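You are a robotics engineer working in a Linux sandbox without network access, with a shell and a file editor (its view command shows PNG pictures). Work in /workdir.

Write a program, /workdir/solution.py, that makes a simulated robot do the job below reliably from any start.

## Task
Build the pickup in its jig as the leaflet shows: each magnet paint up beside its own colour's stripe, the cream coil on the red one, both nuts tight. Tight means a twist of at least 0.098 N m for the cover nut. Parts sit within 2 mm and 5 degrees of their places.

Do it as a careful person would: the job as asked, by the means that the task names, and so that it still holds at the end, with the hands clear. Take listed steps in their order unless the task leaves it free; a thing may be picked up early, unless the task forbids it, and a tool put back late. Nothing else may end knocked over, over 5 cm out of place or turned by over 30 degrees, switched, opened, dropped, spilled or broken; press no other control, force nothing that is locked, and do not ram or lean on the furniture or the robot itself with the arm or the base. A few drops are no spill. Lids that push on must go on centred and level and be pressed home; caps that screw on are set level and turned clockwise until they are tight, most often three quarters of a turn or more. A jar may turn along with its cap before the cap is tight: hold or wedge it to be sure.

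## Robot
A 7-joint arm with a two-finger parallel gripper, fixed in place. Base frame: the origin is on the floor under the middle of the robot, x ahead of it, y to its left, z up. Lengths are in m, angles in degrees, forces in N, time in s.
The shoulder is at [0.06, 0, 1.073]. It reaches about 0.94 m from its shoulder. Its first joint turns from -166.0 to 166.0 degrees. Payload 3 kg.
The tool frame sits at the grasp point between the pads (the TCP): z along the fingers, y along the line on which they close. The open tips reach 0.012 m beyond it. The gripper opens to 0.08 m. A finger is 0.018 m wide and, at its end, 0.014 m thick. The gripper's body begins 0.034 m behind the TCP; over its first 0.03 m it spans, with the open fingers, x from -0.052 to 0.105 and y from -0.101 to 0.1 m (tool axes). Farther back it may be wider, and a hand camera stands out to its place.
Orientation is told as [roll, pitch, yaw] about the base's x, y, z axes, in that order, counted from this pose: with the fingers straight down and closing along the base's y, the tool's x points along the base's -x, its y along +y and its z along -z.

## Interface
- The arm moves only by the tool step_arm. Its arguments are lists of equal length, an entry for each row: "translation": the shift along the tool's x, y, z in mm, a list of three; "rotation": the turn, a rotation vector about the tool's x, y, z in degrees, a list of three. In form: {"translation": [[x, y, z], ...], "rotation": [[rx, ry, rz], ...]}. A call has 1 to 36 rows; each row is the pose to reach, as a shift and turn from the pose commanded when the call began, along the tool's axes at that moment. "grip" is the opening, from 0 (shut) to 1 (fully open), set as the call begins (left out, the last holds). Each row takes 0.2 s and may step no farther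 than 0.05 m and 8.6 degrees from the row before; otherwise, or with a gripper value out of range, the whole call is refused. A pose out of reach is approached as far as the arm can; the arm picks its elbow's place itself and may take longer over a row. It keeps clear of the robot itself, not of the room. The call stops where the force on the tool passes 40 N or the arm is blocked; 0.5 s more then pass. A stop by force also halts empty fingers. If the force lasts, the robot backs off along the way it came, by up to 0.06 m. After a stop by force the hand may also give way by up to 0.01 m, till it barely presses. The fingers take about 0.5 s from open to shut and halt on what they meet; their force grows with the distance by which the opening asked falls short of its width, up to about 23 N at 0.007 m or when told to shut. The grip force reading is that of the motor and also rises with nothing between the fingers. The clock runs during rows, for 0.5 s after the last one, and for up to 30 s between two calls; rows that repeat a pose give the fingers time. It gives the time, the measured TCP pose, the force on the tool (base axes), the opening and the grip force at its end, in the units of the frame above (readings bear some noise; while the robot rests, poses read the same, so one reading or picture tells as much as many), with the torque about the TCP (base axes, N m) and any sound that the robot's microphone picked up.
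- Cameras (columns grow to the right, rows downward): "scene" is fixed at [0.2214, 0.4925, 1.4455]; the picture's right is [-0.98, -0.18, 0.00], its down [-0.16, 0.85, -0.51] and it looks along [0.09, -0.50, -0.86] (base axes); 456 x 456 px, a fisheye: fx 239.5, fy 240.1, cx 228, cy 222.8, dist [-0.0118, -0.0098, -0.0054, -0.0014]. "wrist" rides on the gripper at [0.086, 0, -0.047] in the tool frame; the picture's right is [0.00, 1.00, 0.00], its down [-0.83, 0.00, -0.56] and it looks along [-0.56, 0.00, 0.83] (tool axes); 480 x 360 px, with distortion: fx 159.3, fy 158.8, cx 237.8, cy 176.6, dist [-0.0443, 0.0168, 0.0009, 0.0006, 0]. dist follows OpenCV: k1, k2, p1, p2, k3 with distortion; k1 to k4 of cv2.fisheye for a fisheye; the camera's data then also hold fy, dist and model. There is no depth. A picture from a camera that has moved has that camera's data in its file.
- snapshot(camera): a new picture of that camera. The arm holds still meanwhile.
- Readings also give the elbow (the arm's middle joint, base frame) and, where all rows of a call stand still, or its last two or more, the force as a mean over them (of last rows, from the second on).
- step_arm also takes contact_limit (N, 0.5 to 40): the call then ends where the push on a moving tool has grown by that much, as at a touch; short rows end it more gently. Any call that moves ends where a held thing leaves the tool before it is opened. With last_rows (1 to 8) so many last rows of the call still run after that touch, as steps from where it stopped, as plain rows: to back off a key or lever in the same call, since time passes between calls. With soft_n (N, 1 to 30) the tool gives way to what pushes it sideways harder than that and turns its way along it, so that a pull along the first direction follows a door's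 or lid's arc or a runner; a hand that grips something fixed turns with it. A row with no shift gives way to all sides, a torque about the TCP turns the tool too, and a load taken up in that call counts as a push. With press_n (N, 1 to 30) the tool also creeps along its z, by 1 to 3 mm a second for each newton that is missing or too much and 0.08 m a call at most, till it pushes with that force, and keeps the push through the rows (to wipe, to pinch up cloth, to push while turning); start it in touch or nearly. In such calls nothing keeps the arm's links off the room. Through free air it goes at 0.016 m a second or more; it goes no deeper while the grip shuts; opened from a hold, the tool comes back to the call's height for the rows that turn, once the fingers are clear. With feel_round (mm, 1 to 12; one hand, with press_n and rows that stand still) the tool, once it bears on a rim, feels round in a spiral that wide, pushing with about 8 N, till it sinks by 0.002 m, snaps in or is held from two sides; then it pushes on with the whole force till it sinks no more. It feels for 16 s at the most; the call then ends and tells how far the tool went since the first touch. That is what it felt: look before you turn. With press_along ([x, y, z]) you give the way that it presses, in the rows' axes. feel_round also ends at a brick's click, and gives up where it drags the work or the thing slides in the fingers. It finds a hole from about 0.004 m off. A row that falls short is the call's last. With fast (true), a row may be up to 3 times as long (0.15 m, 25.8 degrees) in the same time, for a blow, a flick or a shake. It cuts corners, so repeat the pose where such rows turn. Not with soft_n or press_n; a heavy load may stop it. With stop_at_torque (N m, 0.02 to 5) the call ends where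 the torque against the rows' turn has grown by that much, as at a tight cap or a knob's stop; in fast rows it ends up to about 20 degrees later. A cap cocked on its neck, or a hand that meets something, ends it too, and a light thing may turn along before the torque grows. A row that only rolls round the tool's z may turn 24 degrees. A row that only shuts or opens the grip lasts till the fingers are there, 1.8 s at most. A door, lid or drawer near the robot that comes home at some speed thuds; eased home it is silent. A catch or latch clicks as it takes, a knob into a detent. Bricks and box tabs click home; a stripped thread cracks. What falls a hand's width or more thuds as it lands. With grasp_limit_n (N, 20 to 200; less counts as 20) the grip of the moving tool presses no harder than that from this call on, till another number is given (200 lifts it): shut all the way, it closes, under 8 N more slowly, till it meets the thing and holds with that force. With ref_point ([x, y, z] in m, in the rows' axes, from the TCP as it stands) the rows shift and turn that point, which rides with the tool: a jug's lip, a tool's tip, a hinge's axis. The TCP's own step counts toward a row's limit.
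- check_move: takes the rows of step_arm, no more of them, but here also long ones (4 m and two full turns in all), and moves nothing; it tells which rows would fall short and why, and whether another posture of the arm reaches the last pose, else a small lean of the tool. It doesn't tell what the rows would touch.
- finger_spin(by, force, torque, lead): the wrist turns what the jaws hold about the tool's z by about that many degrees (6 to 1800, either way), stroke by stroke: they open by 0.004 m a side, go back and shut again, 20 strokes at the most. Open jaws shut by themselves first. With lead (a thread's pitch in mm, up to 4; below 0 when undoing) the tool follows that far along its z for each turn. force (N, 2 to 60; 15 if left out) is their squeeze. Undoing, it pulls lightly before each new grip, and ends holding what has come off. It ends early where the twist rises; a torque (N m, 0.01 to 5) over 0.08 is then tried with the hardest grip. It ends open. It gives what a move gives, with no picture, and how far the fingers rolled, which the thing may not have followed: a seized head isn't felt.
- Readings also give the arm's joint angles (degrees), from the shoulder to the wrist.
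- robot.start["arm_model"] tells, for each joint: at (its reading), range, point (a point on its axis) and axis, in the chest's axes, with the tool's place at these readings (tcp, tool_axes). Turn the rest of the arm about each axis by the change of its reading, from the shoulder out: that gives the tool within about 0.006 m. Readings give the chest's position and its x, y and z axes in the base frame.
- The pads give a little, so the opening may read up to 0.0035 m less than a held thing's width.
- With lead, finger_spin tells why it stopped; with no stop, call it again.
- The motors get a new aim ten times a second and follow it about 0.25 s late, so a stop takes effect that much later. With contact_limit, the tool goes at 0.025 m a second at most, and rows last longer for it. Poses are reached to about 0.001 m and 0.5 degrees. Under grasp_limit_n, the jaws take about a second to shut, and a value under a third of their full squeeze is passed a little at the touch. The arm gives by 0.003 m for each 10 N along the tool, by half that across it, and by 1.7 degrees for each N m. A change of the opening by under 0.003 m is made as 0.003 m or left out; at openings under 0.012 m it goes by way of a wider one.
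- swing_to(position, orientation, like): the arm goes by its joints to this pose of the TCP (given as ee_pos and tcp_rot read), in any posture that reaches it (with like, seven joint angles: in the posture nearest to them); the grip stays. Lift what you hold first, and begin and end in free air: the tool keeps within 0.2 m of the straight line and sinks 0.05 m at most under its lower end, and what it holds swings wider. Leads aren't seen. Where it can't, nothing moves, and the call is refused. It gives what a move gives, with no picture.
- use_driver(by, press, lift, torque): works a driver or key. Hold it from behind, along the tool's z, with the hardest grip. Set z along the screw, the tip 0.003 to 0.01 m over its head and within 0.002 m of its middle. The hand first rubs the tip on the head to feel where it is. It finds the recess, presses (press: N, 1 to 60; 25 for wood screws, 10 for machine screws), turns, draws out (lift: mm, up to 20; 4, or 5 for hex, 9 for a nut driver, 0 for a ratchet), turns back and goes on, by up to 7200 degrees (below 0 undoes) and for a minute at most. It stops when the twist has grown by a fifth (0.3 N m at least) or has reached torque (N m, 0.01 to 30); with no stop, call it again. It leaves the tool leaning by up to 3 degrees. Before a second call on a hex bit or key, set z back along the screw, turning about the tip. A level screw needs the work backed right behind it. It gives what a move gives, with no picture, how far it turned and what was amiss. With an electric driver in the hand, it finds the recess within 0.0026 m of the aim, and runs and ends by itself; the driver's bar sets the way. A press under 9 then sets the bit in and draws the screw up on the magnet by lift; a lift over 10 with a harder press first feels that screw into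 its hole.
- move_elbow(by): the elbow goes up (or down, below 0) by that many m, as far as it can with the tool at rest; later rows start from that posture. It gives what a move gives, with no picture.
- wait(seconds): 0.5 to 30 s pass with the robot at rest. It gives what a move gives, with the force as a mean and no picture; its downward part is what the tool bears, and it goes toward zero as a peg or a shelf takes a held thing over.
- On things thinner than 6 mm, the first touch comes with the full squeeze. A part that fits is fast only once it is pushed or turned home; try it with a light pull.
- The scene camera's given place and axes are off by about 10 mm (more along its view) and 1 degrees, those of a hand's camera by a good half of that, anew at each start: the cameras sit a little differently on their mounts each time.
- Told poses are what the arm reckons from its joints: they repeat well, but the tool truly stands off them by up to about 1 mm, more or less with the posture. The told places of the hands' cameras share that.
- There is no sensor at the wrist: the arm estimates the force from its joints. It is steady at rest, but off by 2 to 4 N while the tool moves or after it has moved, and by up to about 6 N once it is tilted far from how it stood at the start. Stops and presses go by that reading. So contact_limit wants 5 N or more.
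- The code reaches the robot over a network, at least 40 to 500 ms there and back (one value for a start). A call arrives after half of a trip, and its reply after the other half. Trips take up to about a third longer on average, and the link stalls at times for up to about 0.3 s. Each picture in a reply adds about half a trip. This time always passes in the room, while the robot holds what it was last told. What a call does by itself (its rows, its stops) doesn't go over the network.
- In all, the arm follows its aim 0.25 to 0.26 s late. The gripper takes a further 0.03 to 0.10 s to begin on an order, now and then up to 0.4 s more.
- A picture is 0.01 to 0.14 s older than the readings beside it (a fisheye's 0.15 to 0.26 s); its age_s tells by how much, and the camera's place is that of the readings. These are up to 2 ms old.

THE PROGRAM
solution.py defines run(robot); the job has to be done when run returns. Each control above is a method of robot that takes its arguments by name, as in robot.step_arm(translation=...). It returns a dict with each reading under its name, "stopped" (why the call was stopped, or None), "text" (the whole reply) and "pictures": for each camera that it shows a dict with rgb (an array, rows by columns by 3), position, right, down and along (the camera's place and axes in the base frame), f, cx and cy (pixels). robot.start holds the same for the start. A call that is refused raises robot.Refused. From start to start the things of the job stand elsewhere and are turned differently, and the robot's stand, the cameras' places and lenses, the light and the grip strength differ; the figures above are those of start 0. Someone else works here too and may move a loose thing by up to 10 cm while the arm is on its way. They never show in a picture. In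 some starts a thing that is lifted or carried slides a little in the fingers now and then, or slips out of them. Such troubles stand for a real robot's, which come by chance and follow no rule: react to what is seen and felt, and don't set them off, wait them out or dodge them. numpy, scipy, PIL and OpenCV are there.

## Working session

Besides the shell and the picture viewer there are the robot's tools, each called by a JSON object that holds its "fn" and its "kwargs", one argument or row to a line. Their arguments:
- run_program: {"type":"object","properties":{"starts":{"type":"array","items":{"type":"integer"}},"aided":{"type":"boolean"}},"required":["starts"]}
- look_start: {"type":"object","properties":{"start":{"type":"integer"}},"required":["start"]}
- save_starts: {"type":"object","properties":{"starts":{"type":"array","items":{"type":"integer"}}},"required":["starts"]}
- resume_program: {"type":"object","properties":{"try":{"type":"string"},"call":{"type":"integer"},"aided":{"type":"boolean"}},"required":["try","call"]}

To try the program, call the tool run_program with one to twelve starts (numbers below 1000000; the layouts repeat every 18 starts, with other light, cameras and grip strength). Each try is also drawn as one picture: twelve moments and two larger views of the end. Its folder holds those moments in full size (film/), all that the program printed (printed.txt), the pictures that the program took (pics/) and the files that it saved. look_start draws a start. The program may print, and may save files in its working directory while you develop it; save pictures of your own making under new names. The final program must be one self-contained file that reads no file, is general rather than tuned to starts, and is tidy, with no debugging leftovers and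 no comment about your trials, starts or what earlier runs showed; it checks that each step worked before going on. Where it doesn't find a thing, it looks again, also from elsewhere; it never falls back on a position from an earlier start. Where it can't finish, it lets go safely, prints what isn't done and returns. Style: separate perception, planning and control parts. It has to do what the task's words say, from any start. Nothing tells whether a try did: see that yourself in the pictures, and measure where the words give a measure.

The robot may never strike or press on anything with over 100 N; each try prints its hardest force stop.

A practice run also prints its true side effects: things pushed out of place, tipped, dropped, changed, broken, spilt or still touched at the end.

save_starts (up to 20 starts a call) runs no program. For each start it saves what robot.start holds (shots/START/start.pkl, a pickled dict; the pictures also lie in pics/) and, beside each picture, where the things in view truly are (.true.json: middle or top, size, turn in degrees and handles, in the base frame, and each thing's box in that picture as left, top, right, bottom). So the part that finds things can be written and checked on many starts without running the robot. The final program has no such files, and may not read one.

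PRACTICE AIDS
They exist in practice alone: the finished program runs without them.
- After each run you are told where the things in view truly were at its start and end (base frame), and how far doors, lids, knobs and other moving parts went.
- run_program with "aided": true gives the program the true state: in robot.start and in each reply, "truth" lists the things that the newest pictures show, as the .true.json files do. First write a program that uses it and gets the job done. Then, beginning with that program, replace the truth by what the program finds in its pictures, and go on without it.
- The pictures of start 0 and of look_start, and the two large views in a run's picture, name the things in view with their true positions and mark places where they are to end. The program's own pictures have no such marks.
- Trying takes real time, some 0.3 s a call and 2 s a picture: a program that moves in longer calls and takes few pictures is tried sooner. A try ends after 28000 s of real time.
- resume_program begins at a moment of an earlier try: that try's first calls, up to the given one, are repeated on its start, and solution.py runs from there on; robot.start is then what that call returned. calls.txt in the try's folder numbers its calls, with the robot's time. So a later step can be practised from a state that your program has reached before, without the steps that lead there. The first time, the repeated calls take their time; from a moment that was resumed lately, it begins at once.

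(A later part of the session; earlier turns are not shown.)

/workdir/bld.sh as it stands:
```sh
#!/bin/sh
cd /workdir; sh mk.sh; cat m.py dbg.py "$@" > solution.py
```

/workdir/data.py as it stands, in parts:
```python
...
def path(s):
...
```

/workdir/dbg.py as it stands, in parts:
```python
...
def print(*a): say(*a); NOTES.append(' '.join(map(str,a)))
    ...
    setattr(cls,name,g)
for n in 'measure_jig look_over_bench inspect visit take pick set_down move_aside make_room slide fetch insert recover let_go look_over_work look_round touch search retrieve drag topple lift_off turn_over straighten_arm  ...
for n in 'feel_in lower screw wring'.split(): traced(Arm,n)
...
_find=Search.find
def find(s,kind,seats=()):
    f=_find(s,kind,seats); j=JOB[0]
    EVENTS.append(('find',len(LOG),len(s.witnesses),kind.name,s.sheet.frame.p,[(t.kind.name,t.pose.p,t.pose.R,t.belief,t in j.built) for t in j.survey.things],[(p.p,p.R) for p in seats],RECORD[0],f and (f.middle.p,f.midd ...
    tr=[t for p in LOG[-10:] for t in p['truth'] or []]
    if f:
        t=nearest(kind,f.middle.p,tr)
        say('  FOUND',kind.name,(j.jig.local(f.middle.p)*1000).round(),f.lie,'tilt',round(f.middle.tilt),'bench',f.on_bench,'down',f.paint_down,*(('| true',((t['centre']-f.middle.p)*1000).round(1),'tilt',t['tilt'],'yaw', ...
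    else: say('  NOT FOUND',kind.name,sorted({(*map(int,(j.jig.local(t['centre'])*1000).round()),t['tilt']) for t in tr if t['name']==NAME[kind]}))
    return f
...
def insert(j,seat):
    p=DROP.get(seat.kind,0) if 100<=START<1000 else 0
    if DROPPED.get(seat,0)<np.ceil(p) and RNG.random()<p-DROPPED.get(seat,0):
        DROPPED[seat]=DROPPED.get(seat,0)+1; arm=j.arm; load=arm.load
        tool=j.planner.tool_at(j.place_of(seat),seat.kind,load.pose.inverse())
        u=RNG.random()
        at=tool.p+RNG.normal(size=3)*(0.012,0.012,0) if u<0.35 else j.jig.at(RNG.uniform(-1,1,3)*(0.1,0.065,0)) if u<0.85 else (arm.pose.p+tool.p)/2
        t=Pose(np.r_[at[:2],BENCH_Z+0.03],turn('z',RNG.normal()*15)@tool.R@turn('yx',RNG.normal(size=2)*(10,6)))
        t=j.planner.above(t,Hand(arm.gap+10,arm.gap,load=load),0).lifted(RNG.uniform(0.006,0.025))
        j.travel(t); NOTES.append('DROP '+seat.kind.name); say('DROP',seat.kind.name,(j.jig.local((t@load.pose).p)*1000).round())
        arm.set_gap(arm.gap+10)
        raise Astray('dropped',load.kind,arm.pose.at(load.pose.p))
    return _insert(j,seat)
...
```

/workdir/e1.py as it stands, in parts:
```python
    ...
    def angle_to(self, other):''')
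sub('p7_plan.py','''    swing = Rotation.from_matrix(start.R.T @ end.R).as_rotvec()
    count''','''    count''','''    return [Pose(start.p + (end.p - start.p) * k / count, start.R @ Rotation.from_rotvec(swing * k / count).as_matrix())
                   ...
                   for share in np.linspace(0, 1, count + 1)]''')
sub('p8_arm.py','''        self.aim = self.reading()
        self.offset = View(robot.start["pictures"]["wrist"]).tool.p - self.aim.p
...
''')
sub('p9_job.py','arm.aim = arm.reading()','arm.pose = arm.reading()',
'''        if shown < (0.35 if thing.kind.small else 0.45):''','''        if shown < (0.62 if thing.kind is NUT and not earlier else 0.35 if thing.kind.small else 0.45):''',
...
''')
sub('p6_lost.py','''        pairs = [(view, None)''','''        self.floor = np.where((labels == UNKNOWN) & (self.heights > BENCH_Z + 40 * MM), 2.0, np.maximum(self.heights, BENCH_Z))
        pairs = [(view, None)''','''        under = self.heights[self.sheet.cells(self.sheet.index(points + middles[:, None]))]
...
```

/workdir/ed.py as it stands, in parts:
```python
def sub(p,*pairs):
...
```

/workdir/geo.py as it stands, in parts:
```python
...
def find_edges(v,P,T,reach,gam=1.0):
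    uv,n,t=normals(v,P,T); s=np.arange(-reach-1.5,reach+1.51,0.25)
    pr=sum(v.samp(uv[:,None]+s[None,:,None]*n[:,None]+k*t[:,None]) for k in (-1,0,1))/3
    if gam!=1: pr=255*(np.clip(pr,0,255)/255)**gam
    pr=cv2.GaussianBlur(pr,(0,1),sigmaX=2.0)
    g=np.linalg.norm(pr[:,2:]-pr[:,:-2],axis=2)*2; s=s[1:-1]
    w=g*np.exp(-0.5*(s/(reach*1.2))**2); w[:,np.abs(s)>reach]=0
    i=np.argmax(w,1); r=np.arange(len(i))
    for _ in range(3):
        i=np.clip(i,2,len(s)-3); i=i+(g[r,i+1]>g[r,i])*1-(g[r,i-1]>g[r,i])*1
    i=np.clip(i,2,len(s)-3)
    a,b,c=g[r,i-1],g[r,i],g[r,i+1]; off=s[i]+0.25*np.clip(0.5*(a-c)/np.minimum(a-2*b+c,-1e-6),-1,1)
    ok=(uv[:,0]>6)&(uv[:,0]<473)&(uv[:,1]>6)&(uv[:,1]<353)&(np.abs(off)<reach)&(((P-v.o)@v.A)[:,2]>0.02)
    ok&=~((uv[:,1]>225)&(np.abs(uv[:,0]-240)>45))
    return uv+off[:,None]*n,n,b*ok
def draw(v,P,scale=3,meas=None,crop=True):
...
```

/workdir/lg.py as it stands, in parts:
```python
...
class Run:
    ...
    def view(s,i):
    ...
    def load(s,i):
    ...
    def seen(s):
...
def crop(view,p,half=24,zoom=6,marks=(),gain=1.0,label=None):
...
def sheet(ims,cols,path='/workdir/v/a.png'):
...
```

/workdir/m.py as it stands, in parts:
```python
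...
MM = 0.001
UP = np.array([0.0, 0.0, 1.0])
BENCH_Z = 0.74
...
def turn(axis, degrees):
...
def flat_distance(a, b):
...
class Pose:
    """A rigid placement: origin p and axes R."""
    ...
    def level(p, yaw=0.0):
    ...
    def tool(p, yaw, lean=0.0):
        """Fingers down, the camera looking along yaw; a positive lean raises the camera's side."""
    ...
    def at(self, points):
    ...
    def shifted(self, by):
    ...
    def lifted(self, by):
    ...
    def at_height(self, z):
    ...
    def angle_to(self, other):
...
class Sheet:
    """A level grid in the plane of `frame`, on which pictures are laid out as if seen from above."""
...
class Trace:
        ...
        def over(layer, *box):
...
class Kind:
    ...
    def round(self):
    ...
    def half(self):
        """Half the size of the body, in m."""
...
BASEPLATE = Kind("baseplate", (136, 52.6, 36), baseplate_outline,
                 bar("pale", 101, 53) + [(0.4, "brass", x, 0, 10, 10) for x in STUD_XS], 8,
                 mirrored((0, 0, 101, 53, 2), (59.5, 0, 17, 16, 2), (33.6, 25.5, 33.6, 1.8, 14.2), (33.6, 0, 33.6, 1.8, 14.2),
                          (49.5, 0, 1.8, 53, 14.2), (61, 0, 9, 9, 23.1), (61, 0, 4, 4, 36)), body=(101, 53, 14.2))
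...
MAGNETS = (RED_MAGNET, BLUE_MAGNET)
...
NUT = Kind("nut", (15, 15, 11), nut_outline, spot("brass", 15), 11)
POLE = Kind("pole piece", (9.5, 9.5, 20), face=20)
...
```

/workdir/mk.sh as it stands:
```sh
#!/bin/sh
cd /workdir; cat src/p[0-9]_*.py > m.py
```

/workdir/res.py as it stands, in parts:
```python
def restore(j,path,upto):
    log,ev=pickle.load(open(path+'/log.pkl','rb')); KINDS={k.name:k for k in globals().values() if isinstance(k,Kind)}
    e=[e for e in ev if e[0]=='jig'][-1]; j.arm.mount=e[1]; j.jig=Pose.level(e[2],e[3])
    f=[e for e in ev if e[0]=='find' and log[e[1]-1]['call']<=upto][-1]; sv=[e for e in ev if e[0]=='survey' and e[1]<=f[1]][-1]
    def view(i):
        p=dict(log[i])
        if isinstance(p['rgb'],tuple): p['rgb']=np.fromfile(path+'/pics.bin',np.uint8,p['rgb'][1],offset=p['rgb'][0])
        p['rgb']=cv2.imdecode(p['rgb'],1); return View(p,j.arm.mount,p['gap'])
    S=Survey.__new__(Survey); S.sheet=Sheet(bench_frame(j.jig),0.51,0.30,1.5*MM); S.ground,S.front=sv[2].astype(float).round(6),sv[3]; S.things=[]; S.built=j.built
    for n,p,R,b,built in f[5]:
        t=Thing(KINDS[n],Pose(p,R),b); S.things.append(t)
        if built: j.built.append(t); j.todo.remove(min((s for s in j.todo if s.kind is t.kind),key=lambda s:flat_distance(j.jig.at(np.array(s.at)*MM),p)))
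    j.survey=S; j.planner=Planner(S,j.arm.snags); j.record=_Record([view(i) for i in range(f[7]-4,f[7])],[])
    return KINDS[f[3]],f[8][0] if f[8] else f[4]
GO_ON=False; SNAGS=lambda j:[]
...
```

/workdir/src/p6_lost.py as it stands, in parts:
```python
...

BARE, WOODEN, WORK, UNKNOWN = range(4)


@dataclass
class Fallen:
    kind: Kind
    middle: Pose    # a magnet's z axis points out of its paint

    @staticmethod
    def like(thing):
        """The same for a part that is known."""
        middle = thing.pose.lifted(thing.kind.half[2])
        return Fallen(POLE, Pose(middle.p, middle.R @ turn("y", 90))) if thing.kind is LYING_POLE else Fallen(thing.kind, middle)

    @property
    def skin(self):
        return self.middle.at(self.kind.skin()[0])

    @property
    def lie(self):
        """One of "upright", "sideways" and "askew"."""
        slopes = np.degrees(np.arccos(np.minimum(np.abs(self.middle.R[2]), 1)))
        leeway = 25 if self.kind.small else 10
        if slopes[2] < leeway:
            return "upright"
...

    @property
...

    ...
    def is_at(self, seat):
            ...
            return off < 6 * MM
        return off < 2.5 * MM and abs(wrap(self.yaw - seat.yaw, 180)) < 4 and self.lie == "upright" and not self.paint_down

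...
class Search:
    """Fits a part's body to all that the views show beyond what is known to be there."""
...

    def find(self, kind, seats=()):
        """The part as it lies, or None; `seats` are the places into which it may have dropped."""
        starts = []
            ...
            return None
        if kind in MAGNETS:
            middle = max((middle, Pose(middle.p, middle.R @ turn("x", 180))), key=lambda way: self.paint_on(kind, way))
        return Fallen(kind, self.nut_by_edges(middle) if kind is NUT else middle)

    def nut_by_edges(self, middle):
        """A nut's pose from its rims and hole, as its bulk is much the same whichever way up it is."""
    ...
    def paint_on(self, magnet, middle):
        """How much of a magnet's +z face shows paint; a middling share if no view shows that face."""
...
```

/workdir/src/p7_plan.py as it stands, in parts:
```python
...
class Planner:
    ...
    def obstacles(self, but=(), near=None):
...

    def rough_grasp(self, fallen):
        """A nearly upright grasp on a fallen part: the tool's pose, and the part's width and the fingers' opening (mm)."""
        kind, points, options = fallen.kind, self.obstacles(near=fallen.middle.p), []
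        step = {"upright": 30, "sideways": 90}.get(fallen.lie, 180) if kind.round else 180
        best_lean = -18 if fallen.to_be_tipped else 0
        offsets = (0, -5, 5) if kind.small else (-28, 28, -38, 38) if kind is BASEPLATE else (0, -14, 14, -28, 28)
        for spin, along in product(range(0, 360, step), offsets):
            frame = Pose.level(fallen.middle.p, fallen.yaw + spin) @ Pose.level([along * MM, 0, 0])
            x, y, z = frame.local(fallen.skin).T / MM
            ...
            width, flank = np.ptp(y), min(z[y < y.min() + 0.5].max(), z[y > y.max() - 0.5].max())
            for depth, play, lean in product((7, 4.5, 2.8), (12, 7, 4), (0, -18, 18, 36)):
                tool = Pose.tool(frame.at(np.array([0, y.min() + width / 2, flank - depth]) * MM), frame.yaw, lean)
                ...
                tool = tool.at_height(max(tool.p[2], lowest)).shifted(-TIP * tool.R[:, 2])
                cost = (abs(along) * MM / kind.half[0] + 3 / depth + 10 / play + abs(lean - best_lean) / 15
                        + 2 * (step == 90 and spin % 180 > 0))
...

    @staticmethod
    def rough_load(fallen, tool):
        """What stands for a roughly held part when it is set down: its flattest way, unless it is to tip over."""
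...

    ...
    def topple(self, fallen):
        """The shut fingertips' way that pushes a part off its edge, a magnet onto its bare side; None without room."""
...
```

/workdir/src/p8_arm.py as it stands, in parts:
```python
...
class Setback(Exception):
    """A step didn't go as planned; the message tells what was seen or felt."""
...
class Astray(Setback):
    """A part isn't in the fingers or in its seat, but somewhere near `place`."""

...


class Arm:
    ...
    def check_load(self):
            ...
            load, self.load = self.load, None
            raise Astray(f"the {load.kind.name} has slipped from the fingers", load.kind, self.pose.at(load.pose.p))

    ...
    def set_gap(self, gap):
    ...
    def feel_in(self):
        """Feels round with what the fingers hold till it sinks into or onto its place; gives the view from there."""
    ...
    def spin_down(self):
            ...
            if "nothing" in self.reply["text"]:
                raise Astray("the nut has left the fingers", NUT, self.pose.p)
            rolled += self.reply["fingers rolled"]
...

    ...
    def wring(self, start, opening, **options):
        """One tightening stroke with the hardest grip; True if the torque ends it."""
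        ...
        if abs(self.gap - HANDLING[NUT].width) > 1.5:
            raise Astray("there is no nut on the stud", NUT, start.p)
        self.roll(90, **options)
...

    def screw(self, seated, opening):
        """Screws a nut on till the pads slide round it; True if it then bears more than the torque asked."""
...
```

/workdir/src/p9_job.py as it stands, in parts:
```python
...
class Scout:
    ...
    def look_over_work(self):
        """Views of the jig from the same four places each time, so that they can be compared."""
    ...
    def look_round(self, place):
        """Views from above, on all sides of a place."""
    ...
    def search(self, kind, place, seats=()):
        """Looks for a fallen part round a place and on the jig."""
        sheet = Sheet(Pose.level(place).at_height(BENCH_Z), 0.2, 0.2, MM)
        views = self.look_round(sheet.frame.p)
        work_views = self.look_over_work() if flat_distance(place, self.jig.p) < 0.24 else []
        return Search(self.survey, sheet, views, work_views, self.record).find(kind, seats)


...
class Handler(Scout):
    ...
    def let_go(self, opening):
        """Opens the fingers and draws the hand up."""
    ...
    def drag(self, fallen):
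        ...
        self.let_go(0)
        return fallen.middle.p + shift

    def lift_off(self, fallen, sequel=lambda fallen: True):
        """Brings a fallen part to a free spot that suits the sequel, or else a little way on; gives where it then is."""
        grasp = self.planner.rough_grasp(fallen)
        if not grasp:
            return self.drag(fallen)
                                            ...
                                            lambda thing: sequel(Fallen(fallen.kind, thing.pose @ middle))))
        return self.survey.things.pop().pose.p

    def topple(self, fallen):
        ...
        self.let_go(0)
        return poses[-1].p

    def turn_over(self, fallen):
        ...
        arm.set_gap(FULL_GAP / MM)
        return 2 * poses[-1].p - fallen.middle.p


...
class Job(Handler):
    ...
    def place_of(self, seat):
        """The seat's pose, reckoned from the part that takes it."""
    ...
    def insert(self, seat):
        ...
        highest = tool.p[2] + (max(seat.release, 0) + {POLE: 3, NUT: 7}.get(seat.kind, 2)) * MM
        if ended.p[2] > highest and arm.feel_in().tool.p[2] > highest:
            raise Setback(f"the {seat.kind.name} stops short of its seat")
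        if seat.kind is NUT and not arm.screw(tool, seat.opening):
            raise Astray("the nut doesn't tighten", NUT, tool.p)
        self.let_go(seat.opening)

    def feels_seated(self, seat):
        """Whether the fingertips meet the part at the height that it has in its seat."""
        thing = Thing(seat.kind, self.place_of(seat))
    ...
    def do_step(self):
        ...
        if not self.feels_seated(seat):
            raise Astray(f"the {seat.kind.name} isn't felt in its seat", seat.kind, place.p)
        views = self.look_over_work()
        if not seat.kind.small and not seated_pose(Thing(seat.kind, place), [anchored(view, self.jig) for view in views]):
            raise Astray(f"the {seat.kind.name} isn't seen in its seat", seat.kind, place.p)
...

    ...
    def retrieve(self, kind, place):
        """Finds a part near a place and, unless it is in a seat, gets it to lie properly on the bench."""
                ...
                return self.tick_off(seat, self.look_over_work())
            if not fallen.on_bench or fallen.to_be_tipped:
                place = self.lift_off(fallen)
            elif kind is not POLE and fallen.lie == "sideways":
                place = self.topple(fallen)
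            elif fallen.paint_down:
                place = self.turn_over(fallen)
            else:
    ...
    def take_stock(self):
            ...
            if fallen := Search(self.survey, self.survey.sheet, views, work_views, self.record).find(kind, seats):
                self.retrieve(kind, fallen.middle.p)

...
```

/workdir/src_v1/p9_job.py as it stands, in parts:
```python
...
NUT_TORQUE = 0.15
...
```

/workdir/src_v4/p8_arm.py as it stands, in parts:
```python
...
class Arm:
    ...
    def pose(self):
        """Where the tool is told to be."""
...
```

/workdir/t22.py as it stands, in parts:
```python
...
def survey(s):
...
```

```bash
cd /workdir; cat > t59.py <<'E'
from lg import *
import os
rows={}
for d in ['runs/032_start1025']+sorted(glob.glob('runs/0[23][789 1]*')):
    if not os.path.exists(d+'/log.pkl'): continue
    r=Run('/workdir/'+d)
    for s in r.seen():
        t=s['truth']
        if t and s['kind'] in (NUT,POLE) and s['shown']>0.6 and np.linalg.norm(t['centre']-s['pose'].p)<0.015 and t['tilt'] in (0,180):
            rows.setdefault(d,{}).setdefault((s['kind'].name,t['tilt']),[]).append((r,s))
ims=[]
def add(l,n,half):
    for r,s in l[:n]: ims.append(crop(r.view(s['i']),s['pose'].at([0,0,s['kind'].size[2]*MM]),half=half,zoom=192//(2*half),gain=1.4,label=r.dir[-4:]+' %d'%s['truth']['tilt']))
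add(rows['runs/032_start1025'][('nut',180)],3,16); add(rows['runs/031_start1025'][('nut',0)],5,16)
for d,g in rows.items():
    if len(g.get(('pole piece',180),[]))>=2 and len(ims)<40: add((g[('pole piece',180)]*2)[:4],4,12); add(g[('pole piece',0)][-4:],4,12)
sheet(ims,8)
E
python3 t59.py; grep -a -h -A4 'insert nut' runs/0[23]*/trace.txt | grep -a 'lower off' | awk '{print $NF}' | tr -d ']' | sort -n | tr '\n' ' '
```

```text
    0.19 0.61 3.82 3.94 3.95 4.13 4.16 4.16 4.27 4.34 4.41 4.42 4.44 4.48 4.48 4.56 4.79 8.15 
```

View /workdir/v/a.png

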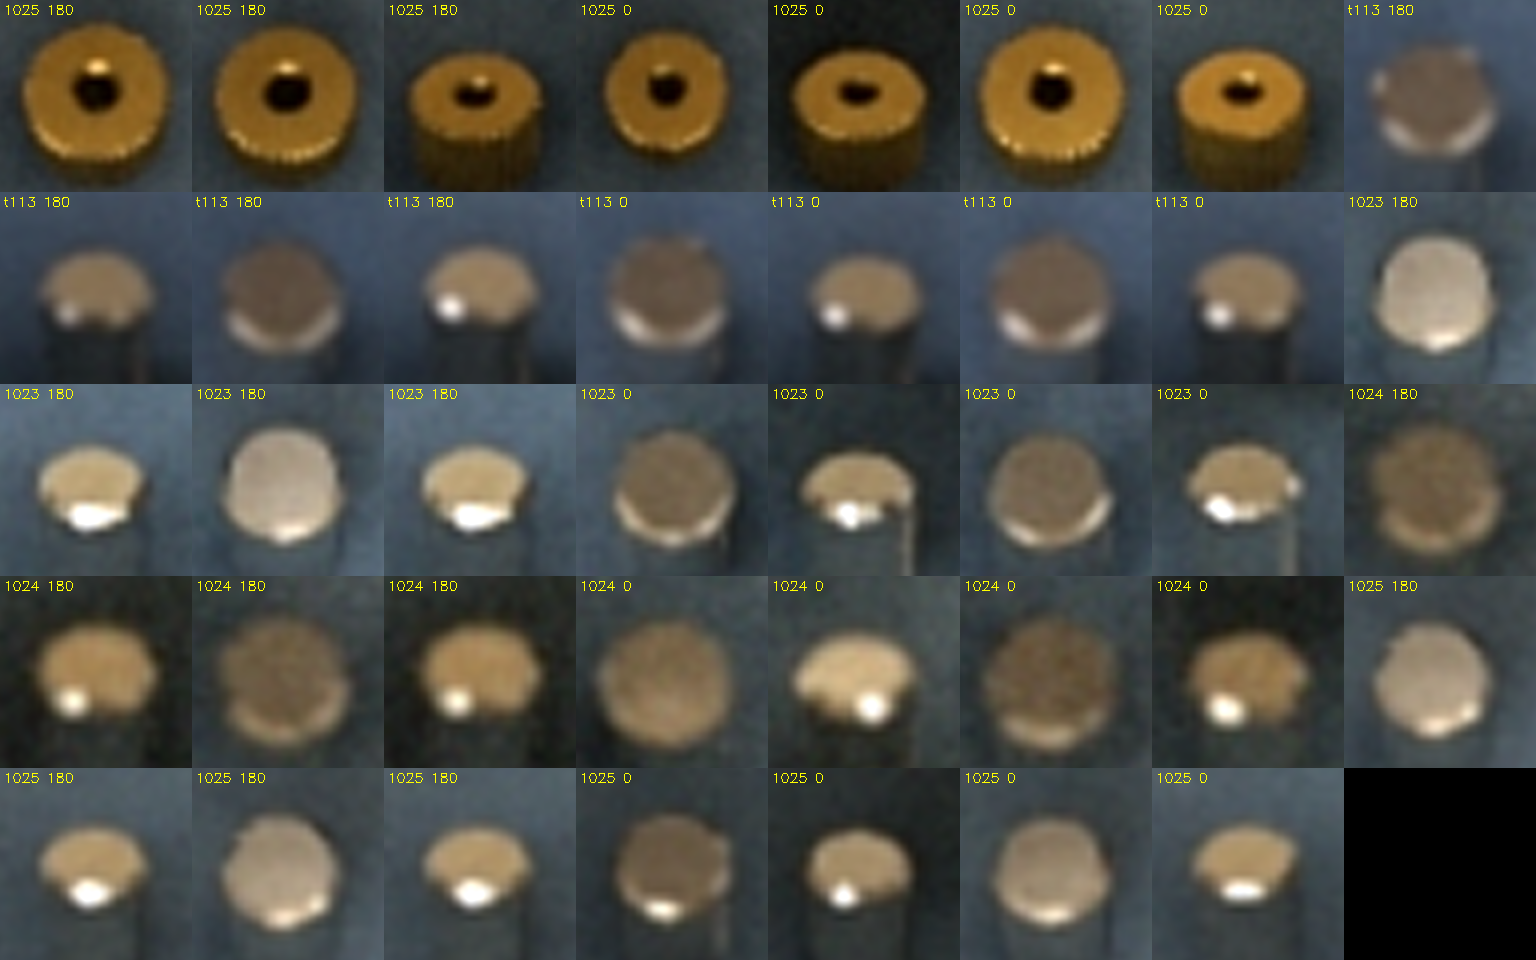

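```bash
cd /workdir; cat > e2.py <<'E'
from ed import sub
sub('p6_lost.py','''    middle: Pose    # a magnet's z axis points out of its paint''','''    middle: Pose    # its z axis points out of a magnet's paint, and out of what is thought to be a nut's top''',
'''    @property
    def to_be_tipped(self):
        """A nut on its side falls onto its face if it is let go at a slant."""
        return self.kind is NUT and self.lie == "sideways"

    @property
    def paint_down(self):
        return self.kind in MAGNETS and self.middle.R[2, 2] < 0
''','''    @property
    def upside_down(self):
        return self.kind in (NUT, *MAGNETS) and self.middle.R[2, 2] < 0
''','and not self.paint_down','and not self.upside_down',
'''    def find(self, kind, seats=()):
        """The part as it lies, or None; `seats` are the places into which it may have dropped."""''','''    def find(self, kind, seats=(), top=UP):
        """The part as it lies, or None; it may have dropped into one of the seats, and its top may face as given."""''',
'''        if kind in MAGNETS:
            middle = max((middle, Pose(middle.p, middle.R @ turn("x", 180))), key=lambda way: self.paint_on(kind, way))
        return Fallen(kind, self.nut_by_edges(middle) if kind is NUT else middle)
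''','''        if kind is NUT:
            middle = self.nut_by_edges(middle)
        return Fallen(kind, max(middle, middle @ OVERTURNED,
                                key=lambda way: self.paint_on(kind, way) if kind in MAGNETS else way.R[:, 2] @ top))
''','''BARE, WOODEN, WORK, UNKNOWN = range(4)
''','''BARE, WOODEN, WORK, UNKNOWN = range(4)
OVERTURNED = Pose(np.zeros(3), turn("x", 180))
''')
sub('p7_plan.py','''    def rough_grasp(self, fallen):
        """A nearly upright grasp on a fallen part: the tool's pose, and the part's width and the fingers' opening (mm)."""
        kind, points, options = fallen.kind, self.obstacles(near=fallen.middle.p), []
        step = {"upright": 30, "sideways": 90}.get(fallen.lie, 180) if kind.round else 180
        best_lean = -18 if fallen.to_be_tipped else 0
        offsets = (0, -5, 5) if kind.small else (-28, 28, -38, 38) if kind is BASEPLATE else (0, -14, 14, -28, 28)
        for spin, along in product(range(0, 360, step), offsets):
''','''    def rough_grasp(self, fallen, tipping=False):
        """A grasp on a fallen part: the tool's pose, and the part's width and the fingers' opening (mm).

        For tipping a nut, the tool leans so that it can swing the nut's top upwards.
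        """
        kind, points, options = fallen.kind, self.obstacles(near=fallen.middle.p), []
        step = {"upright": 30, "sideways": 90}.get(fallen.lie, 180) if kind.round else 180
        spins = (180,) if tipping and step == 90 else range(0, 360, step)
        leans = (-30, -24, -18) if tipping else (0, -18, 18, 36)
        offsets = (0, -5, 5) if kind.small else (-28, 28, -38, 38) if kind is BASEPLATE else (0, -14, 14, -28, 28)
        for spin, along in product(spins, offsets):
''','(12, 7, 4), (0, -18, 18, 36)):','(12, 7, 4), leans):','abs(lean - best_lean)','abs(lean - leans[0])',
'def rough_load(fallen, tool):','def rough_load(fallen, tool, tipping):','if fallen.to_be_tipped else','if tipping else')
sub('p8_arm.py','''    """A part isn't in the fingers or in its seat, but somewhere near `place`."""''','''    """A part isn't in the fingers or in its seat, but somewhere near the pose `place`."""''',
'load.kind, self.pose.at(load.pose.p))','load.kind, self.pose @ load.pose)','NUT, self.pose.p)','NUT, Pose(self.pose.p))','NUT, start.p)','NUT, Pose(start.p))')
sub('p9_job.py','''        """Looks for a fallen part round a place and on the jig."""
        sheet = Sheet(Pose.level(place).at_height(BENCH_Z), 0.2, 0.2, MM)
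        views = self.look_round(sheet.frame.p)
        work_views = self.look_over_work() if flat_distance(place, self.jig.p) < 0.24 else []
        return Search(self.survey, sheet, views, work_views, self.record).find(kind, seats)
''','''        """Looks for a fallen part round the pose that it is thought to have, and on the jig."""
        sheet = Sheet(Pose(place.p).at_height(BENCH_Z), 0.2, 0.2, MM)
        views = self.look_round(sheet.frame.p)
        work_views = self.look_over_work() if flat_distance(place.p, self.jig.p) < 0.24 else []
        return Search(self.survey, sheet, views, work_views, self.record).find(kind, seats, place.R[:, 2])
''','''        return fallen.middle.p + shift
''','''        return fallen.middle.shifted(shift)
''','''    def lift_off(self, fallen, sequel=lambda fallen: True):''','''    def lift_off(self, fallen, sequel=lambda fallen: True, tipping=False):''',
'self.planner.rough_grasp(fallen)\n','self.planner.rough_grasp(fallen, tipping)\n','rough_load(fallen, tool)','rough_load(fallen, tool, tipping)',
'''        return self.survey.things.pop().pose.p
''','''        return self.survey.things.pop().pose @ middle

    def tip(self, fallen):
        """Lets a nut go at such a slant that it falls a quarter turn nearer to the right way up."""
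        def can_tip(nut):
            return self.planner.rough_grasp(nut, tipping=True)

        return self.lift_off(fallen, tipping=True) if can_tip(fallen) else self.lift_off(fallen, can_tip)
''','return poses[-1].p\n','return Pose(poses[-1].p)\n','return 2 * poses[-1].p - fallen.middle.p','return Pose(2 * poses[-1].p - fallen.middle.p)',
'''        if seat.kind is NUT and not arm.screw(tool, seat.opening):
            raise Astray("the nut doesn't tighten", NUT, tool.p)
        self.let_go(seat.opening)
''','''        spins_freely = seat.kind is NUT and not arm.screw(tool, seat.opening)
        self.let_go(seat.opening)
        if spins_freely:
            place = self.tip(Fallen(NUT, self.place_of(seat).lifted(NUT.half[2]) @ OVERTURNED))
            raise Astray("the nut spun freely on its stud, and is being turned over", NUT, place)
''','seat.kind, place.p)','seat.kind, place)','''            if not fallen.on_bench or fallen.to_be_tipped:
                place = self.lift_off(fallen)
            elif kind is not POLE and fallen.lie == "sideways":
                place = self.topple(fallen)
            elif fallen.paint_down:
''','''            if not fallen.on_bench:
                place = self.lift_off(fallen)
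            elif kind is NUT and (fallen.lie == "sideways" or fallen.upside_down):
                place = self.tip(fallen)
            elif kind is not POLE and fallen.lie == "sideways":
                place = self.topple(fallen)
            elif fallen.upside_down:
''','self.retrieve(kind, fallen.middle.p)','self.retrieve(kind, fallen.middle)')
sub('dbg.py','def find(s,kind,seats=()):\n    f=_find(s,kind,seats)','def find(s,kind,seats=(),top=UP):\n    f=_find(s,kind,seats,top)','f.paint_down','f.upside_down',"'tilt',round(f.middle.tilt),'bench'","'z',f.middle.R[:,2].round(2),'bench'",
"load.kind,arm.pose.at(load.pose.p))","load.kind,arm.pose@load.pose)",' topple lift_off',' topple tip lift_off')
s=open('res.py').read().replace("f[8][0] if f[8] else f[4]","Pose(f[8][0],f[8][1]) if f[8] else Pose(f[4])"); open('res.py','w').write(s)
E
python3 e2.py; sh bld.sh res.py at.py; grep -n "to_be_tipped\|paint_down" src/p*.py; python3 -c "import m"; cat > at.py <<'E'
RESUME=('/workdir/runs/032_start1025',59)
GO_ON=True
E
head -3 runs/032_start1025/calls.txt; wc -l runs/032_start1025/calls.txt; python3 - <<'E'
import pickle
l,e=pickle.load(open('/workdir/runs/032_start1025/log.pkl','rb')); print([(x[0],x[1]) for x in e if x[0]!='seen'][:6])
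E
```

```text
1 0.1 s snapshot
2 1.6 s snapshot
3 5.8 s swing_to
1485 runs/032_start1025/calls.txt
[('find', 12), ('find', 27), ('survey', 49), ('find', 65), ('survey', 86), ('find', 86)]
```

```bash
cd /workdir; python3 - <<'E'
from lg import *
r=Run(32,1025); print(r.view(13).tool.yaw, r.view(13).tool.tilt)
E
cat > at.py <<'E'
RESUME=('/workdir/runs/031_start1025',1056)
GO_ON=True
_restore=restore
def restore(*a):
    k,p=_restore(*a); return k,Pose(p.p,turn('yz',(90,TOPYAW)))
E
```

```text
44.453216586246725 17.816039236146363
```

```bash
cd /workdir; echo "TOPYAW=224" >> at.py; sh bld.sh res.py at.py
```

```text
(no output)
```

{"fn": "resume_program", "kwargs": {
  "try": "031_start1025",
  "call": 1056,
  "aided": true
}}

```text
start 1025: the program ran to its end; ended at 2209 s after 178 calls; force stops 0; side effects: none; picture: runs/033_start1025/film.png
truly, at the start (base frame, m): baseplate middle [0.374, 0.25, 0.758], turned -167.0 degrees; red magnet middle [0.446, 0.528, 0.757], turned -54.0 degrees; cream coil middle [0.589, 0.073, 0.747], turned 98.0 degrees; blue magnet middle [0.49, 0.56, 0.757], turned -54.0 degrees; black coil middle [0.607, 0.211, 0.747], turned -111.0 degrees; pole piece middle [0.174, 0.504, 0.75], turned 36.0 degrees; pole piece middle [0.214, 0.328, 0.75], turned -130.0 degrees; pole piece middle [0.265, 0.311, 0.75], turned -150.0 degrees; pole piece middle [0.337, 0.51, 0.75], turned -17.0 degrees; pole piece middle [0.157, 0.379, 0.75], turned 91.0 degrees; pickup cover middle [0.795, 0.219, 0.748], turned -139.0 degrees; pole holder middle [0.289, 0.416, 0.748], turned -45.0 degrees
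truly, at the end (base frame, m): pickup cover middle [0.495, 0.33, 0.769], turned -45.0 degrees; cover nut middle [0.451, 0.374, 0.783], turned 45.0 degrees; cover nut middle [0.538, 0.288, 0.783], turned 171.0 degrees; pickup leaflet middle [0.734, 0.559, 0.873], turned -49.0 degrees; magnet rest middle [0.468, 0.544, 0.747], turned -54.0 degrees; pole holder middle [0.289, 0.416, 0.748], turned -45.0 degrees; burnt valve middle [0.728, 0.068, 0.786], turned -45.0 degrees; valve holder middle [0.728, 0.068, 0.75], turned -41.0 degrees
```

```bash
cd /workdir; cut -c1-200 runs/033_start1025/trace.txt | grep -v finger_spin | head -120
```

```text
[2|1] retrieve
[23|11]     FOUND nut [192.  61.  -5.] sideways z [-0.71 -0.7  -0.03] bench True down True | true [-0.2  1.8  0.6] tilt 90 yaw 89
[23|11]  tip
[23|11]   lift_off
[28|13]    lower off [-0.2  -0.21  0.45]
[31|14]    set_down
[33|15]       held nut [ 1.8  1.  -1.8] tilt 154 vs 0 
[35|16]        held nut [ 2.1  0.9 -1.5] tilt 154 vs 0 
[35|16]     lower off [ 0.8  -0.68  0.45]
[59|26]     FOUND nut [200.  59.  -7.] upright z [-0.02 -0.02  1.  ] bench True down False | true [ 0.3  1.6 -0.1] tilt 180 yaw 22
[59|26]  visit nut[200.  59. -12.]b3.00
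[61|27]      seen nut 1 shown 1.00 moved [-0.1 -0.5] 0.0 | true [ 0.4  2.1 -0.5]  tilt 180
[61|27] recover
[64|27]  look_over_bench
[64|27]   straighten_arm
[111|48]  [('magne', -168, 133, -12, 1.81), ('nut', 199, 59, -12, 2.02)]
[111|48] fetch nut(61.0, 0, 25)
[111|48]  visit nut[199.  59. -12.]b2.02
[113|49]      seen nut 1 shown 0.98 moved [ 0.3 -0.4] 0.0 | true [ 0.6  2.  -0.5]  tilt 180
[115|50]       seen nut 2 shown 0.99 moved [ 0. -0.] 0.0 | true [ 0.5  2.  -0.5]  tilt 180
[118|51]    lower off [ 0.33 -0.31  0.71]
[120|52]     gap 15.0 grasp [ 0.   0.  16.3] tilt 0
[121|52] insert nut(61.0, 0, 25)
[123|53]    held nut [-1.6 -0.9 -0.7] tilt 180 vs 0 
[125|54]     held nut [-1.5 -0.7 -0.5] tilt 180 vs 0 
[125|54]  lower off [ 0.34  0.27 -0.03]
[125|54]  screw
[134|54]   wring 0
[138|54]   wring 0
[142|54]   wring 0
[146|54]   wring 0
[150|54]   wring 0
[153|54]      ! step_arm stopped in row 11: the torque grew by the amount asked; the commanded  F [0.8, 0.5, 0.2] gap 0.015 []
[154|54]   wring 1
[161|55]      ! step_arm stopped in row 10: the force on the tool changed by as much as was ask F [-0.3, 1.4, 1.0] gap 0.0 []
[162|56]   lower off [-0.39 -0.47  3.41]
[162|56]  touch 0.9
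[174|60] tick_off nut(61.0, 0, 25)
[178|60] The pickup is built.
```

```bash
cd /workdir; grep -a -h 'torque grew' runs/0[0-9]*/trace.txt | sed -e 's/.*stopped in row \([0-9]*\).*gap \([0-9.]*\).*/row \1 gap \2/' | sort | uniq -c; grep -a -h -E 'finger_spin|wring|lower off' runs/033_start1025/trace.txt | tail -14 | cut -c1-170; echo; for f in runs/031_*/trace.txt; do grep -a -E 'finger_spin|wring' $f | sed -e 's/.*fingers rolled: \([0-9]*\).*/s\1/' -e 's/.*wring /w/' | tr '\n' ' '; echo; done; cat src/x_nut.py; sed -n '/def spin_down/,/def swing/p' src/p8_arm.py
```

```text
      1 row 11 gap 0.015
      1 row 2 gap 0.0029
      1 row 2 gap 0.0146
      1 row 2 gap 0.0147
      4 row 2 gap 0.0148
      2 row 2 gap 0.0149
      6 row 2 gap 0.015
      1 row 2 gap 0.0151
      2 row 2 gap 0.0152
      1 row 2 gap 0.0154
      1 row 3 gap 0.0148
      1 row 3 gap 0.015
      1 row 3 gap 0.0152
[35|16]     lower off [ 0.8  -0.68  0.45]
[118|51]    lower off [ 0.33 -0.31  0.71]
[125|54]  lower off [ 0.34  0.27 -0.03]
[126|54]     ! finger_spin  F [0.6, -0.7, -1.1] gap 0.0254 ['fingers rolled: 720.0', 'strokes: 5']
[127|54]     ! finger_spin  F [-0.3, -0.1, -0.8] gap 0.0254 ['fingers rolled: 720.0', 'strokes: 5']
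[128|54]     ! finger_spin  F [-1.9, 1.0, -0.2] gap 0.0251 ['fingers rolled: 720.0', 'strokes: 5']
[129|54]     ! finger_spin  F [0.5, -0.2, -2.0] gap 0.0251 ['fingers rolled: 720.0', 'strokes: 5']
[134|54]   wring 0
[138|54]   wring 0
[142|54]   wring 0
[146|54]   wring 0
[150|54]   wring 0
[154|54]   wring 1
[162|56]   lower off [-0.39 -0.47  3.41]

s720 s720 s720 s720 w0 w0 w1 s720 s720 s720 s720 w0 w0 w1 
s720 s720 s720 s720 w0 w0 w1 s720 s720 s720 s720 w0 w0 w1 
s720 s720 s720 s720 w0 w0 w1 s240 s720 s720 s720 w0 w0 w1 
s720 s720 s720 s575 w0 w0 w1 s720 s720 s720 s709 w0 w0 w1 
s720 s720 s720 s292 w0 w0 w1 s720 s720 s720 s12 s31 w0 w0 w1 
s720 s720 s720 s310 w0 w0 w1 s720 s720 s720 s720 w0 w0 w1 
def run(robot):
    global JIGP
    np.set_printoptions(suppress=True, precision=4, linewidth=200)
    robot = Tap(robot); arm = Arm(robot)
    arm.mount=MOUNT; JIGP=jig=Pose.level([0.4242,0.4735,0.7525],-44.5)
    try:
        v=arm.look(); cover,met=fit_pose([v],cover_outline,jig.lifted(0.009),(3,3,1,0,0,3)); print('cover',jig.local(cover.p)*1000,cover.yaw,met)
        for c,x in (([0.703,0.417,0.74],61),([0.742,0.382,0.74],-61)):
            h=pick(arm,NUT,Pose.level(c),0,4,28,45)
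            goal=cover@Pose.level([x*MM,0,16.6*MM]); t=Pose.tool(goal.p,jig.yaw+90)
            place(arm,NUT,h,Pose(goal.p,t.R@h.R),16,None,0)
            for k in range(4):
                r=robot.finger_spin(by=720,force=15,torque=0.13,lead=0.7); arm.reply=r; arm.aim=arm.reading()
                print(r['text'].split('joint angles')[0][:900].replace('\n',' | ')); print([l for l in r['text'].split('\n')][-3:])
                v=arm.look(); print('tool z',v.tool.p[2]); show(None,['cover nut'])
                if 'twist' in r['text'] or r['stopped']: break
            arm.move(arm.pose.lifted(0.04)); setgap(arm,80); arm.look(); show(None,['cover nut'])
    finally: dump()
    def spin_down(self):
        """Runs the nut between the fingers down its stud, by more than all its turns or till it keeps resisting."""
        wrist, rolled, resisted = self.reply["joint angles"][6], 0, 0
        while rolled < 360 * NUT_TURNS and resisted < 2:
            self.reply = self.robot.finger_spin(by=720, force=15, torque=1.5 * NUT_TORQUE, lead=NUT_PITCH)
            self.pose = self.reading()
            if "nothing" in self.reply["text"]:
                raise Astray("the nut has left the fingers", NUT, Pose(self.pose.p))
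            rolled += self.reply["fingers rolled"]
            resisted = resisted + 1 if self.reply["fingers rolled"] < 700 else 0
        self.roll(wrist - self.reply["joint angles"][6])

    def roll(self, angle, **options):
        """Turns the tool about its own axis, clockwise as seen from behind."""
        angles = np.linspace(0, angle, int(abs(angle) / 8) + 2)[1:]
        return self.follow([self.pose @ Pose.level([0, 0, 0], by) for by in angles], **options)

    def wring(self, start, opening, **options):
        """One tightening stroke with the hardest grip; True if the torque ends it."""
        self.move(start)
        self.set_gap(0)
        if abs(self.gap - HANDLING[NUT].width) > 1.5:
            raise Astray("there is no nut on the stud", NUT, Pose(start.p))
        self.roll(90, **options)
        stopped = self.reply["stopped"] or ""
        self.set_gap(opening)
        return "torque" in stopped

    def screw(self, seated, opening):
        """Screws a nut on till the pads slide round it; True if it then bears more than the torque asked."""
        start, self.load = self.pose.at_height(seated.p[2]), None
        self.spin_down()
        for _ in range(2):
            self.wring(start, opening)
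        return any(self.wring(start, opening, stop_at_torque=1.15 * NUT_TORQUE) for _ in range(4))

    def swing(self, pose, joints):
```

```bash
cd /workdir; python3 - <<'E'
from ed import sub
sub('p8_arm.py','''hardest grip; True if the torque ends it."""''','''hardest grip; gives how far the hand has turned."""''',
'''        stopped = self.reply["stopped"] or ""
        self.set_gap(opening)
        return "torque" in stopped
''','''        turned = start.angle_to(self.pose)
        self.set_gap(opening)
        return turned
''','''True if it then bears more than the torque asked."""''','''True if it then bears more than the torque asked, twice running."""''',
'''        for _ in range(2):
            self.wring(start, opening)
        return any(self.wring(start, opening, stop_at_torque=1.15 * NUT_TORQUE) for _ in range(4))
''','''        for _ in range(3):
            for _ in range(2):
                self.wring(start, opening)
            if all(self.wring(start, opening, stop_at_torque=1.15 * NUT_TORQUE) < 40 for _ in range(2)):
                return True
        return False
''')
sub('p9_job.py','''        if ended.p[2] > highest and arm.feel_in().tool.p[2] > highest:
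            raise Setback(f"the {seat.kind.name} stops short of its seat")
        spins_freely = seat.kind is NUT and not arm.screw(tool, seat.opening)
        self.let_go(seat.opening)
        if spins_freely:
            place = self.tip(Fallen(NUT, self.place_of(seat).lifted(NUT.half[2]) @ OVERTURNED))
            raise Astray("the nut spun freely on its stud, and is being turned over", NUT, place)
''','''        if ended.p[2] > highest:
            ended = arm.feel_in().tool
        if ended.p[2] > highest:
            raise Setback(f"the {seat.kind.name} stops short of its seat")
        if seat.kind is NUT:
            self.fasten(seat, tool, caught=ended.p[2] > tool.p[2] + 2 * MM)
        else:
            self.let_go(seat.opening)

    def fasten(self, seat, tool, caught):
        """Tightens the nut on its stud; one whose thread doesn't take is upside down, and comes off to be turned over."""
        tight = caught and self.arm.screw(tool, seat.opening)
        self.let_go(seat.opening)
        if not tight:
            place = self.tip(Fallen(NUT, self.place_of(seat).lifted(NUT.half[2]) @ OVERTURNED))
            raise Astray("the nut's thread didn't take", NUT, place)
''')
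E
sh bld.sh res.py at.py
```

```text
(no output)
```

{"fn": "resume_program", "kwargs": {
  "try": "031_start1025",
  "call": 1056,
  "aided": true
}}

```text
start 1025: the program ran to its end; ended at 2449 s after 348 calls; force stops 0; side effects: none; picture: runs/034_start1025/film.png
truly, at the start (base frame, m): baseplate middle [0.374, 0.25, 0.758], turned -167.0 degrees; red magnet middle [0.446, 0.528, 0.757], turned -54.0 degrees; cream coil middle [0.589, 0.073, 0.747], turned 98.0 degrees; blue magnet middle [0.49, 0.56, 0.757], turned -54.0 degrees; black coil middle [0.607, 0.211, 0.747], turned -111.0 degrees; pole piece middle [0.174, 0.504, 0.75], turned 36.0 degrees; pole piece middle [0.214, 0.328, 0.75], turned -130.0 degrees; pole piece middle [0.265, 0.311, 0.75], turned -150.0 degrees; pole piece middle [0.337, 0.51, 0.75], turned -17.0 degrees; pole piece middle [0.157, 0.379, 0.75], turned 91.0 degrees; pickup cover middle [0.795, 0.219, 0.748], turned -139.0 degrees; pole holder middle [0.289, 0.416, 0.748], turned -45.0 degrees
truly, at the end (base frame, m): pickup cover middle [0.494, 0.331, 0.769], turned -44.0 degrees; cover nut middle [0.45, 0.374, 0.783], turned 45.0 degrees; cover nut middle [0.537, 0.288, 0.783], turned -105.0 degrees; pickup leaflet middle [0.734, 0.559, 0.873], turned -49.0 degrees; magnet rest middle [0.468, 0.544, 0.747], turned -54.0 degrees; pole holder middle [0.289, 0.416, 0.748], turned -45.0 degrees; burnt valve middle [0.728, 0.068, 0.786], turned -45.0 degrees; valve holder middle [0.728, 0.068, 0.75], turned -41.0 degrees
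```

```bash
cd /workdir; d=$(ls -d runs/*_start1025 | tail -1); echo $d; cut -c1-200 $d/trace.txt | grep -v finger_spin | tail -n +18 | head -120
```

```text
runs/034_start1025
[111|48]  visit nut[197.  59. -12.]b2.03
[113|49]      seen nut 1 shown 1.00 moved [ 0.2 -0.5] 0.0 | true [ 0.1  2.  -0.5]  tilt 180
[115|50]       seen nut 2 shown 1.00 moved [0.2 0. ] 0.0 | true [-0.1  2.  -0.5]  tilt 180
[118|51]    lower off [ 0.38 -0.27  0.46]
[120|52]     gap 15.0 grasp [ 0.   0.  16.3] tilt 0
[121|52] insert nut(61.0, 0, 25)
[123|53]    held nut [-1.  -1.1 -0.2] tilt 180 vs 0 
[124|53]     ! step_arm stopped in row 8: the force on the tool changed by as much as was aske F [-0.2, 0.6, 0.3] gap 0.015 []
[125|54]     held nut [-1.4 -1.2 -0.4] tilt 180 vs 0 
[125|54]  lower off [-0.23 -0.44  0.13]
[128|54]  tip
[128|54]   lift_off
[133|56]    lower off [ 0.05 -0.11  0.28]
[136|57]    set_down
[138|58]       held nut [ 1.9  0.6 -1.9] tilt 110 vs 0 
[140|59]        held nut [ 2.   0.4 -1.6] tilt 110 vs 0 
[140|59]     lower off [0.35 0.22 1.45]
[143|59] Setback: the nut's thread didn't take
[143|59] recover
[146|59]  retrieve
[167|69]      FOUND nut [154.   2.  -4.] sideways z [-0.72  0.69  0.03] bench True down False | true [-0.5  1.4  0.2] tilt 90 yaw 89
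[167|69]   tip
[167|69]    lift_off
[172|71]     lower off [-0.33  0.08 -0.2 ]
[175|72]     set_down
[177|73]        held nut [ 0.7  1.2 -1.6] tilt 90 vs 0 
[179|74]         held nut [ 1.   1.7 -2.5] tilt 90 vs 0 
[179|74]      lower off [-0.28  0.02  0.47]
[203|84]      FOUND nut [150.   0.  -4.] sideways z [ 0.69 -0.72 -0.  ] bench True down True | true [0.  1.9 0.1] tilt 90 yaw -90
[203|84]   tip
[203|84]    lift_off
[208|86]     lower off [ 0.49 -0.33  0.51]
[211|87]     set_down
[214|88]        held nut [ 2.4  1.4 -1.2] tilt 26 vs 0 
[216|89]         held nut [ 1.5  1.1 -1. ] tilt 26 vs 0 
[216|89]      lower off [-0.11 -0.16  1.23]
[240|99]      FOUND nut [153.  -0.  -7.] upright z [-0.01 -0.02  1.  ] bench True down False | true [-0.7  2.  -0.1] tilt 0 yaw -1
[240|99]   visit nut[153.  -0. -12.]b3.00
[242|100]       seen nut 1 shown 1.00 moved [-0.1 -0.5] 0.0 | true [-0.6  2.5 -0.5]  tilt 0
[242|100]  look_over_bench
[242|100]   straighten_arm
[289|121]  [('magne', -168, 133, -12, 1.77), ('nut', 153, 0, -12, 2.07)]
[289|121] fetch nut(61.0, 0, 25)
[289|121]  visit nut[153.  -0. -12.]b2.07
[291|122]      seen nut 1 shown 1.00 moved [-0.  -0.5] 0.0 | true [-0.5  2.4 -0.5]  tilt 0
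[293|123]       seen nut 2 shown 0.91 moved [ 0.1 -0. ] 0.0 | true [-0.6  2.4 -0.5]  tilt 0
[296|124]    lower off [ 0.22 -0.24  0.39]
[298|125]     gap 14.7 grasp [ 0.   0.  16.3] tilt 0
[299|125] insert nut(61.0, 0, 25)
[301|126]    held nut [-0.8 -0.9 -0.1] tilt 0 vs 0 
[302|126]     ! step_arm stopped in row 8: the force on the tool changed by as much as was aske F [0.5, -0.3, -1.2] gap 0.0147 []
[303|127]     held nut [-1.1 -1.  -0.2] tilt 0 vs 0 
[303|127]  lower off [-0.09 -0.09  4.28]
[303|127]  screw
[312|127]   wring 90.0
[316|127]   wring 90.0
[319|127]      ! step_arm stopped in row 2: the torque grew by the amount asked; the commanded p F [-0.3, 1.5, -1.0] gap 0.0148 []
[320|127]   wring 0.3
[323|127]      ! step_arm stopped in row 2: the torque grew by the amount asked; the commanded p F [0.3, -0.4, -0.6] gap 0.0148 []
[324|127]   wring 2.2
[331|128]      ! step_arm stopped in row 10: the force on the tool changed by as much as was ask F [0.7, 0.1, -1.0] gap 0.0 []
[332|129]   lower off [-0.28 -0.38  3.38]
[332|129]  touch 0.9
[344|133] tick_off nut(61.0, 0, 25)
[348|133] The pickup is built.
```

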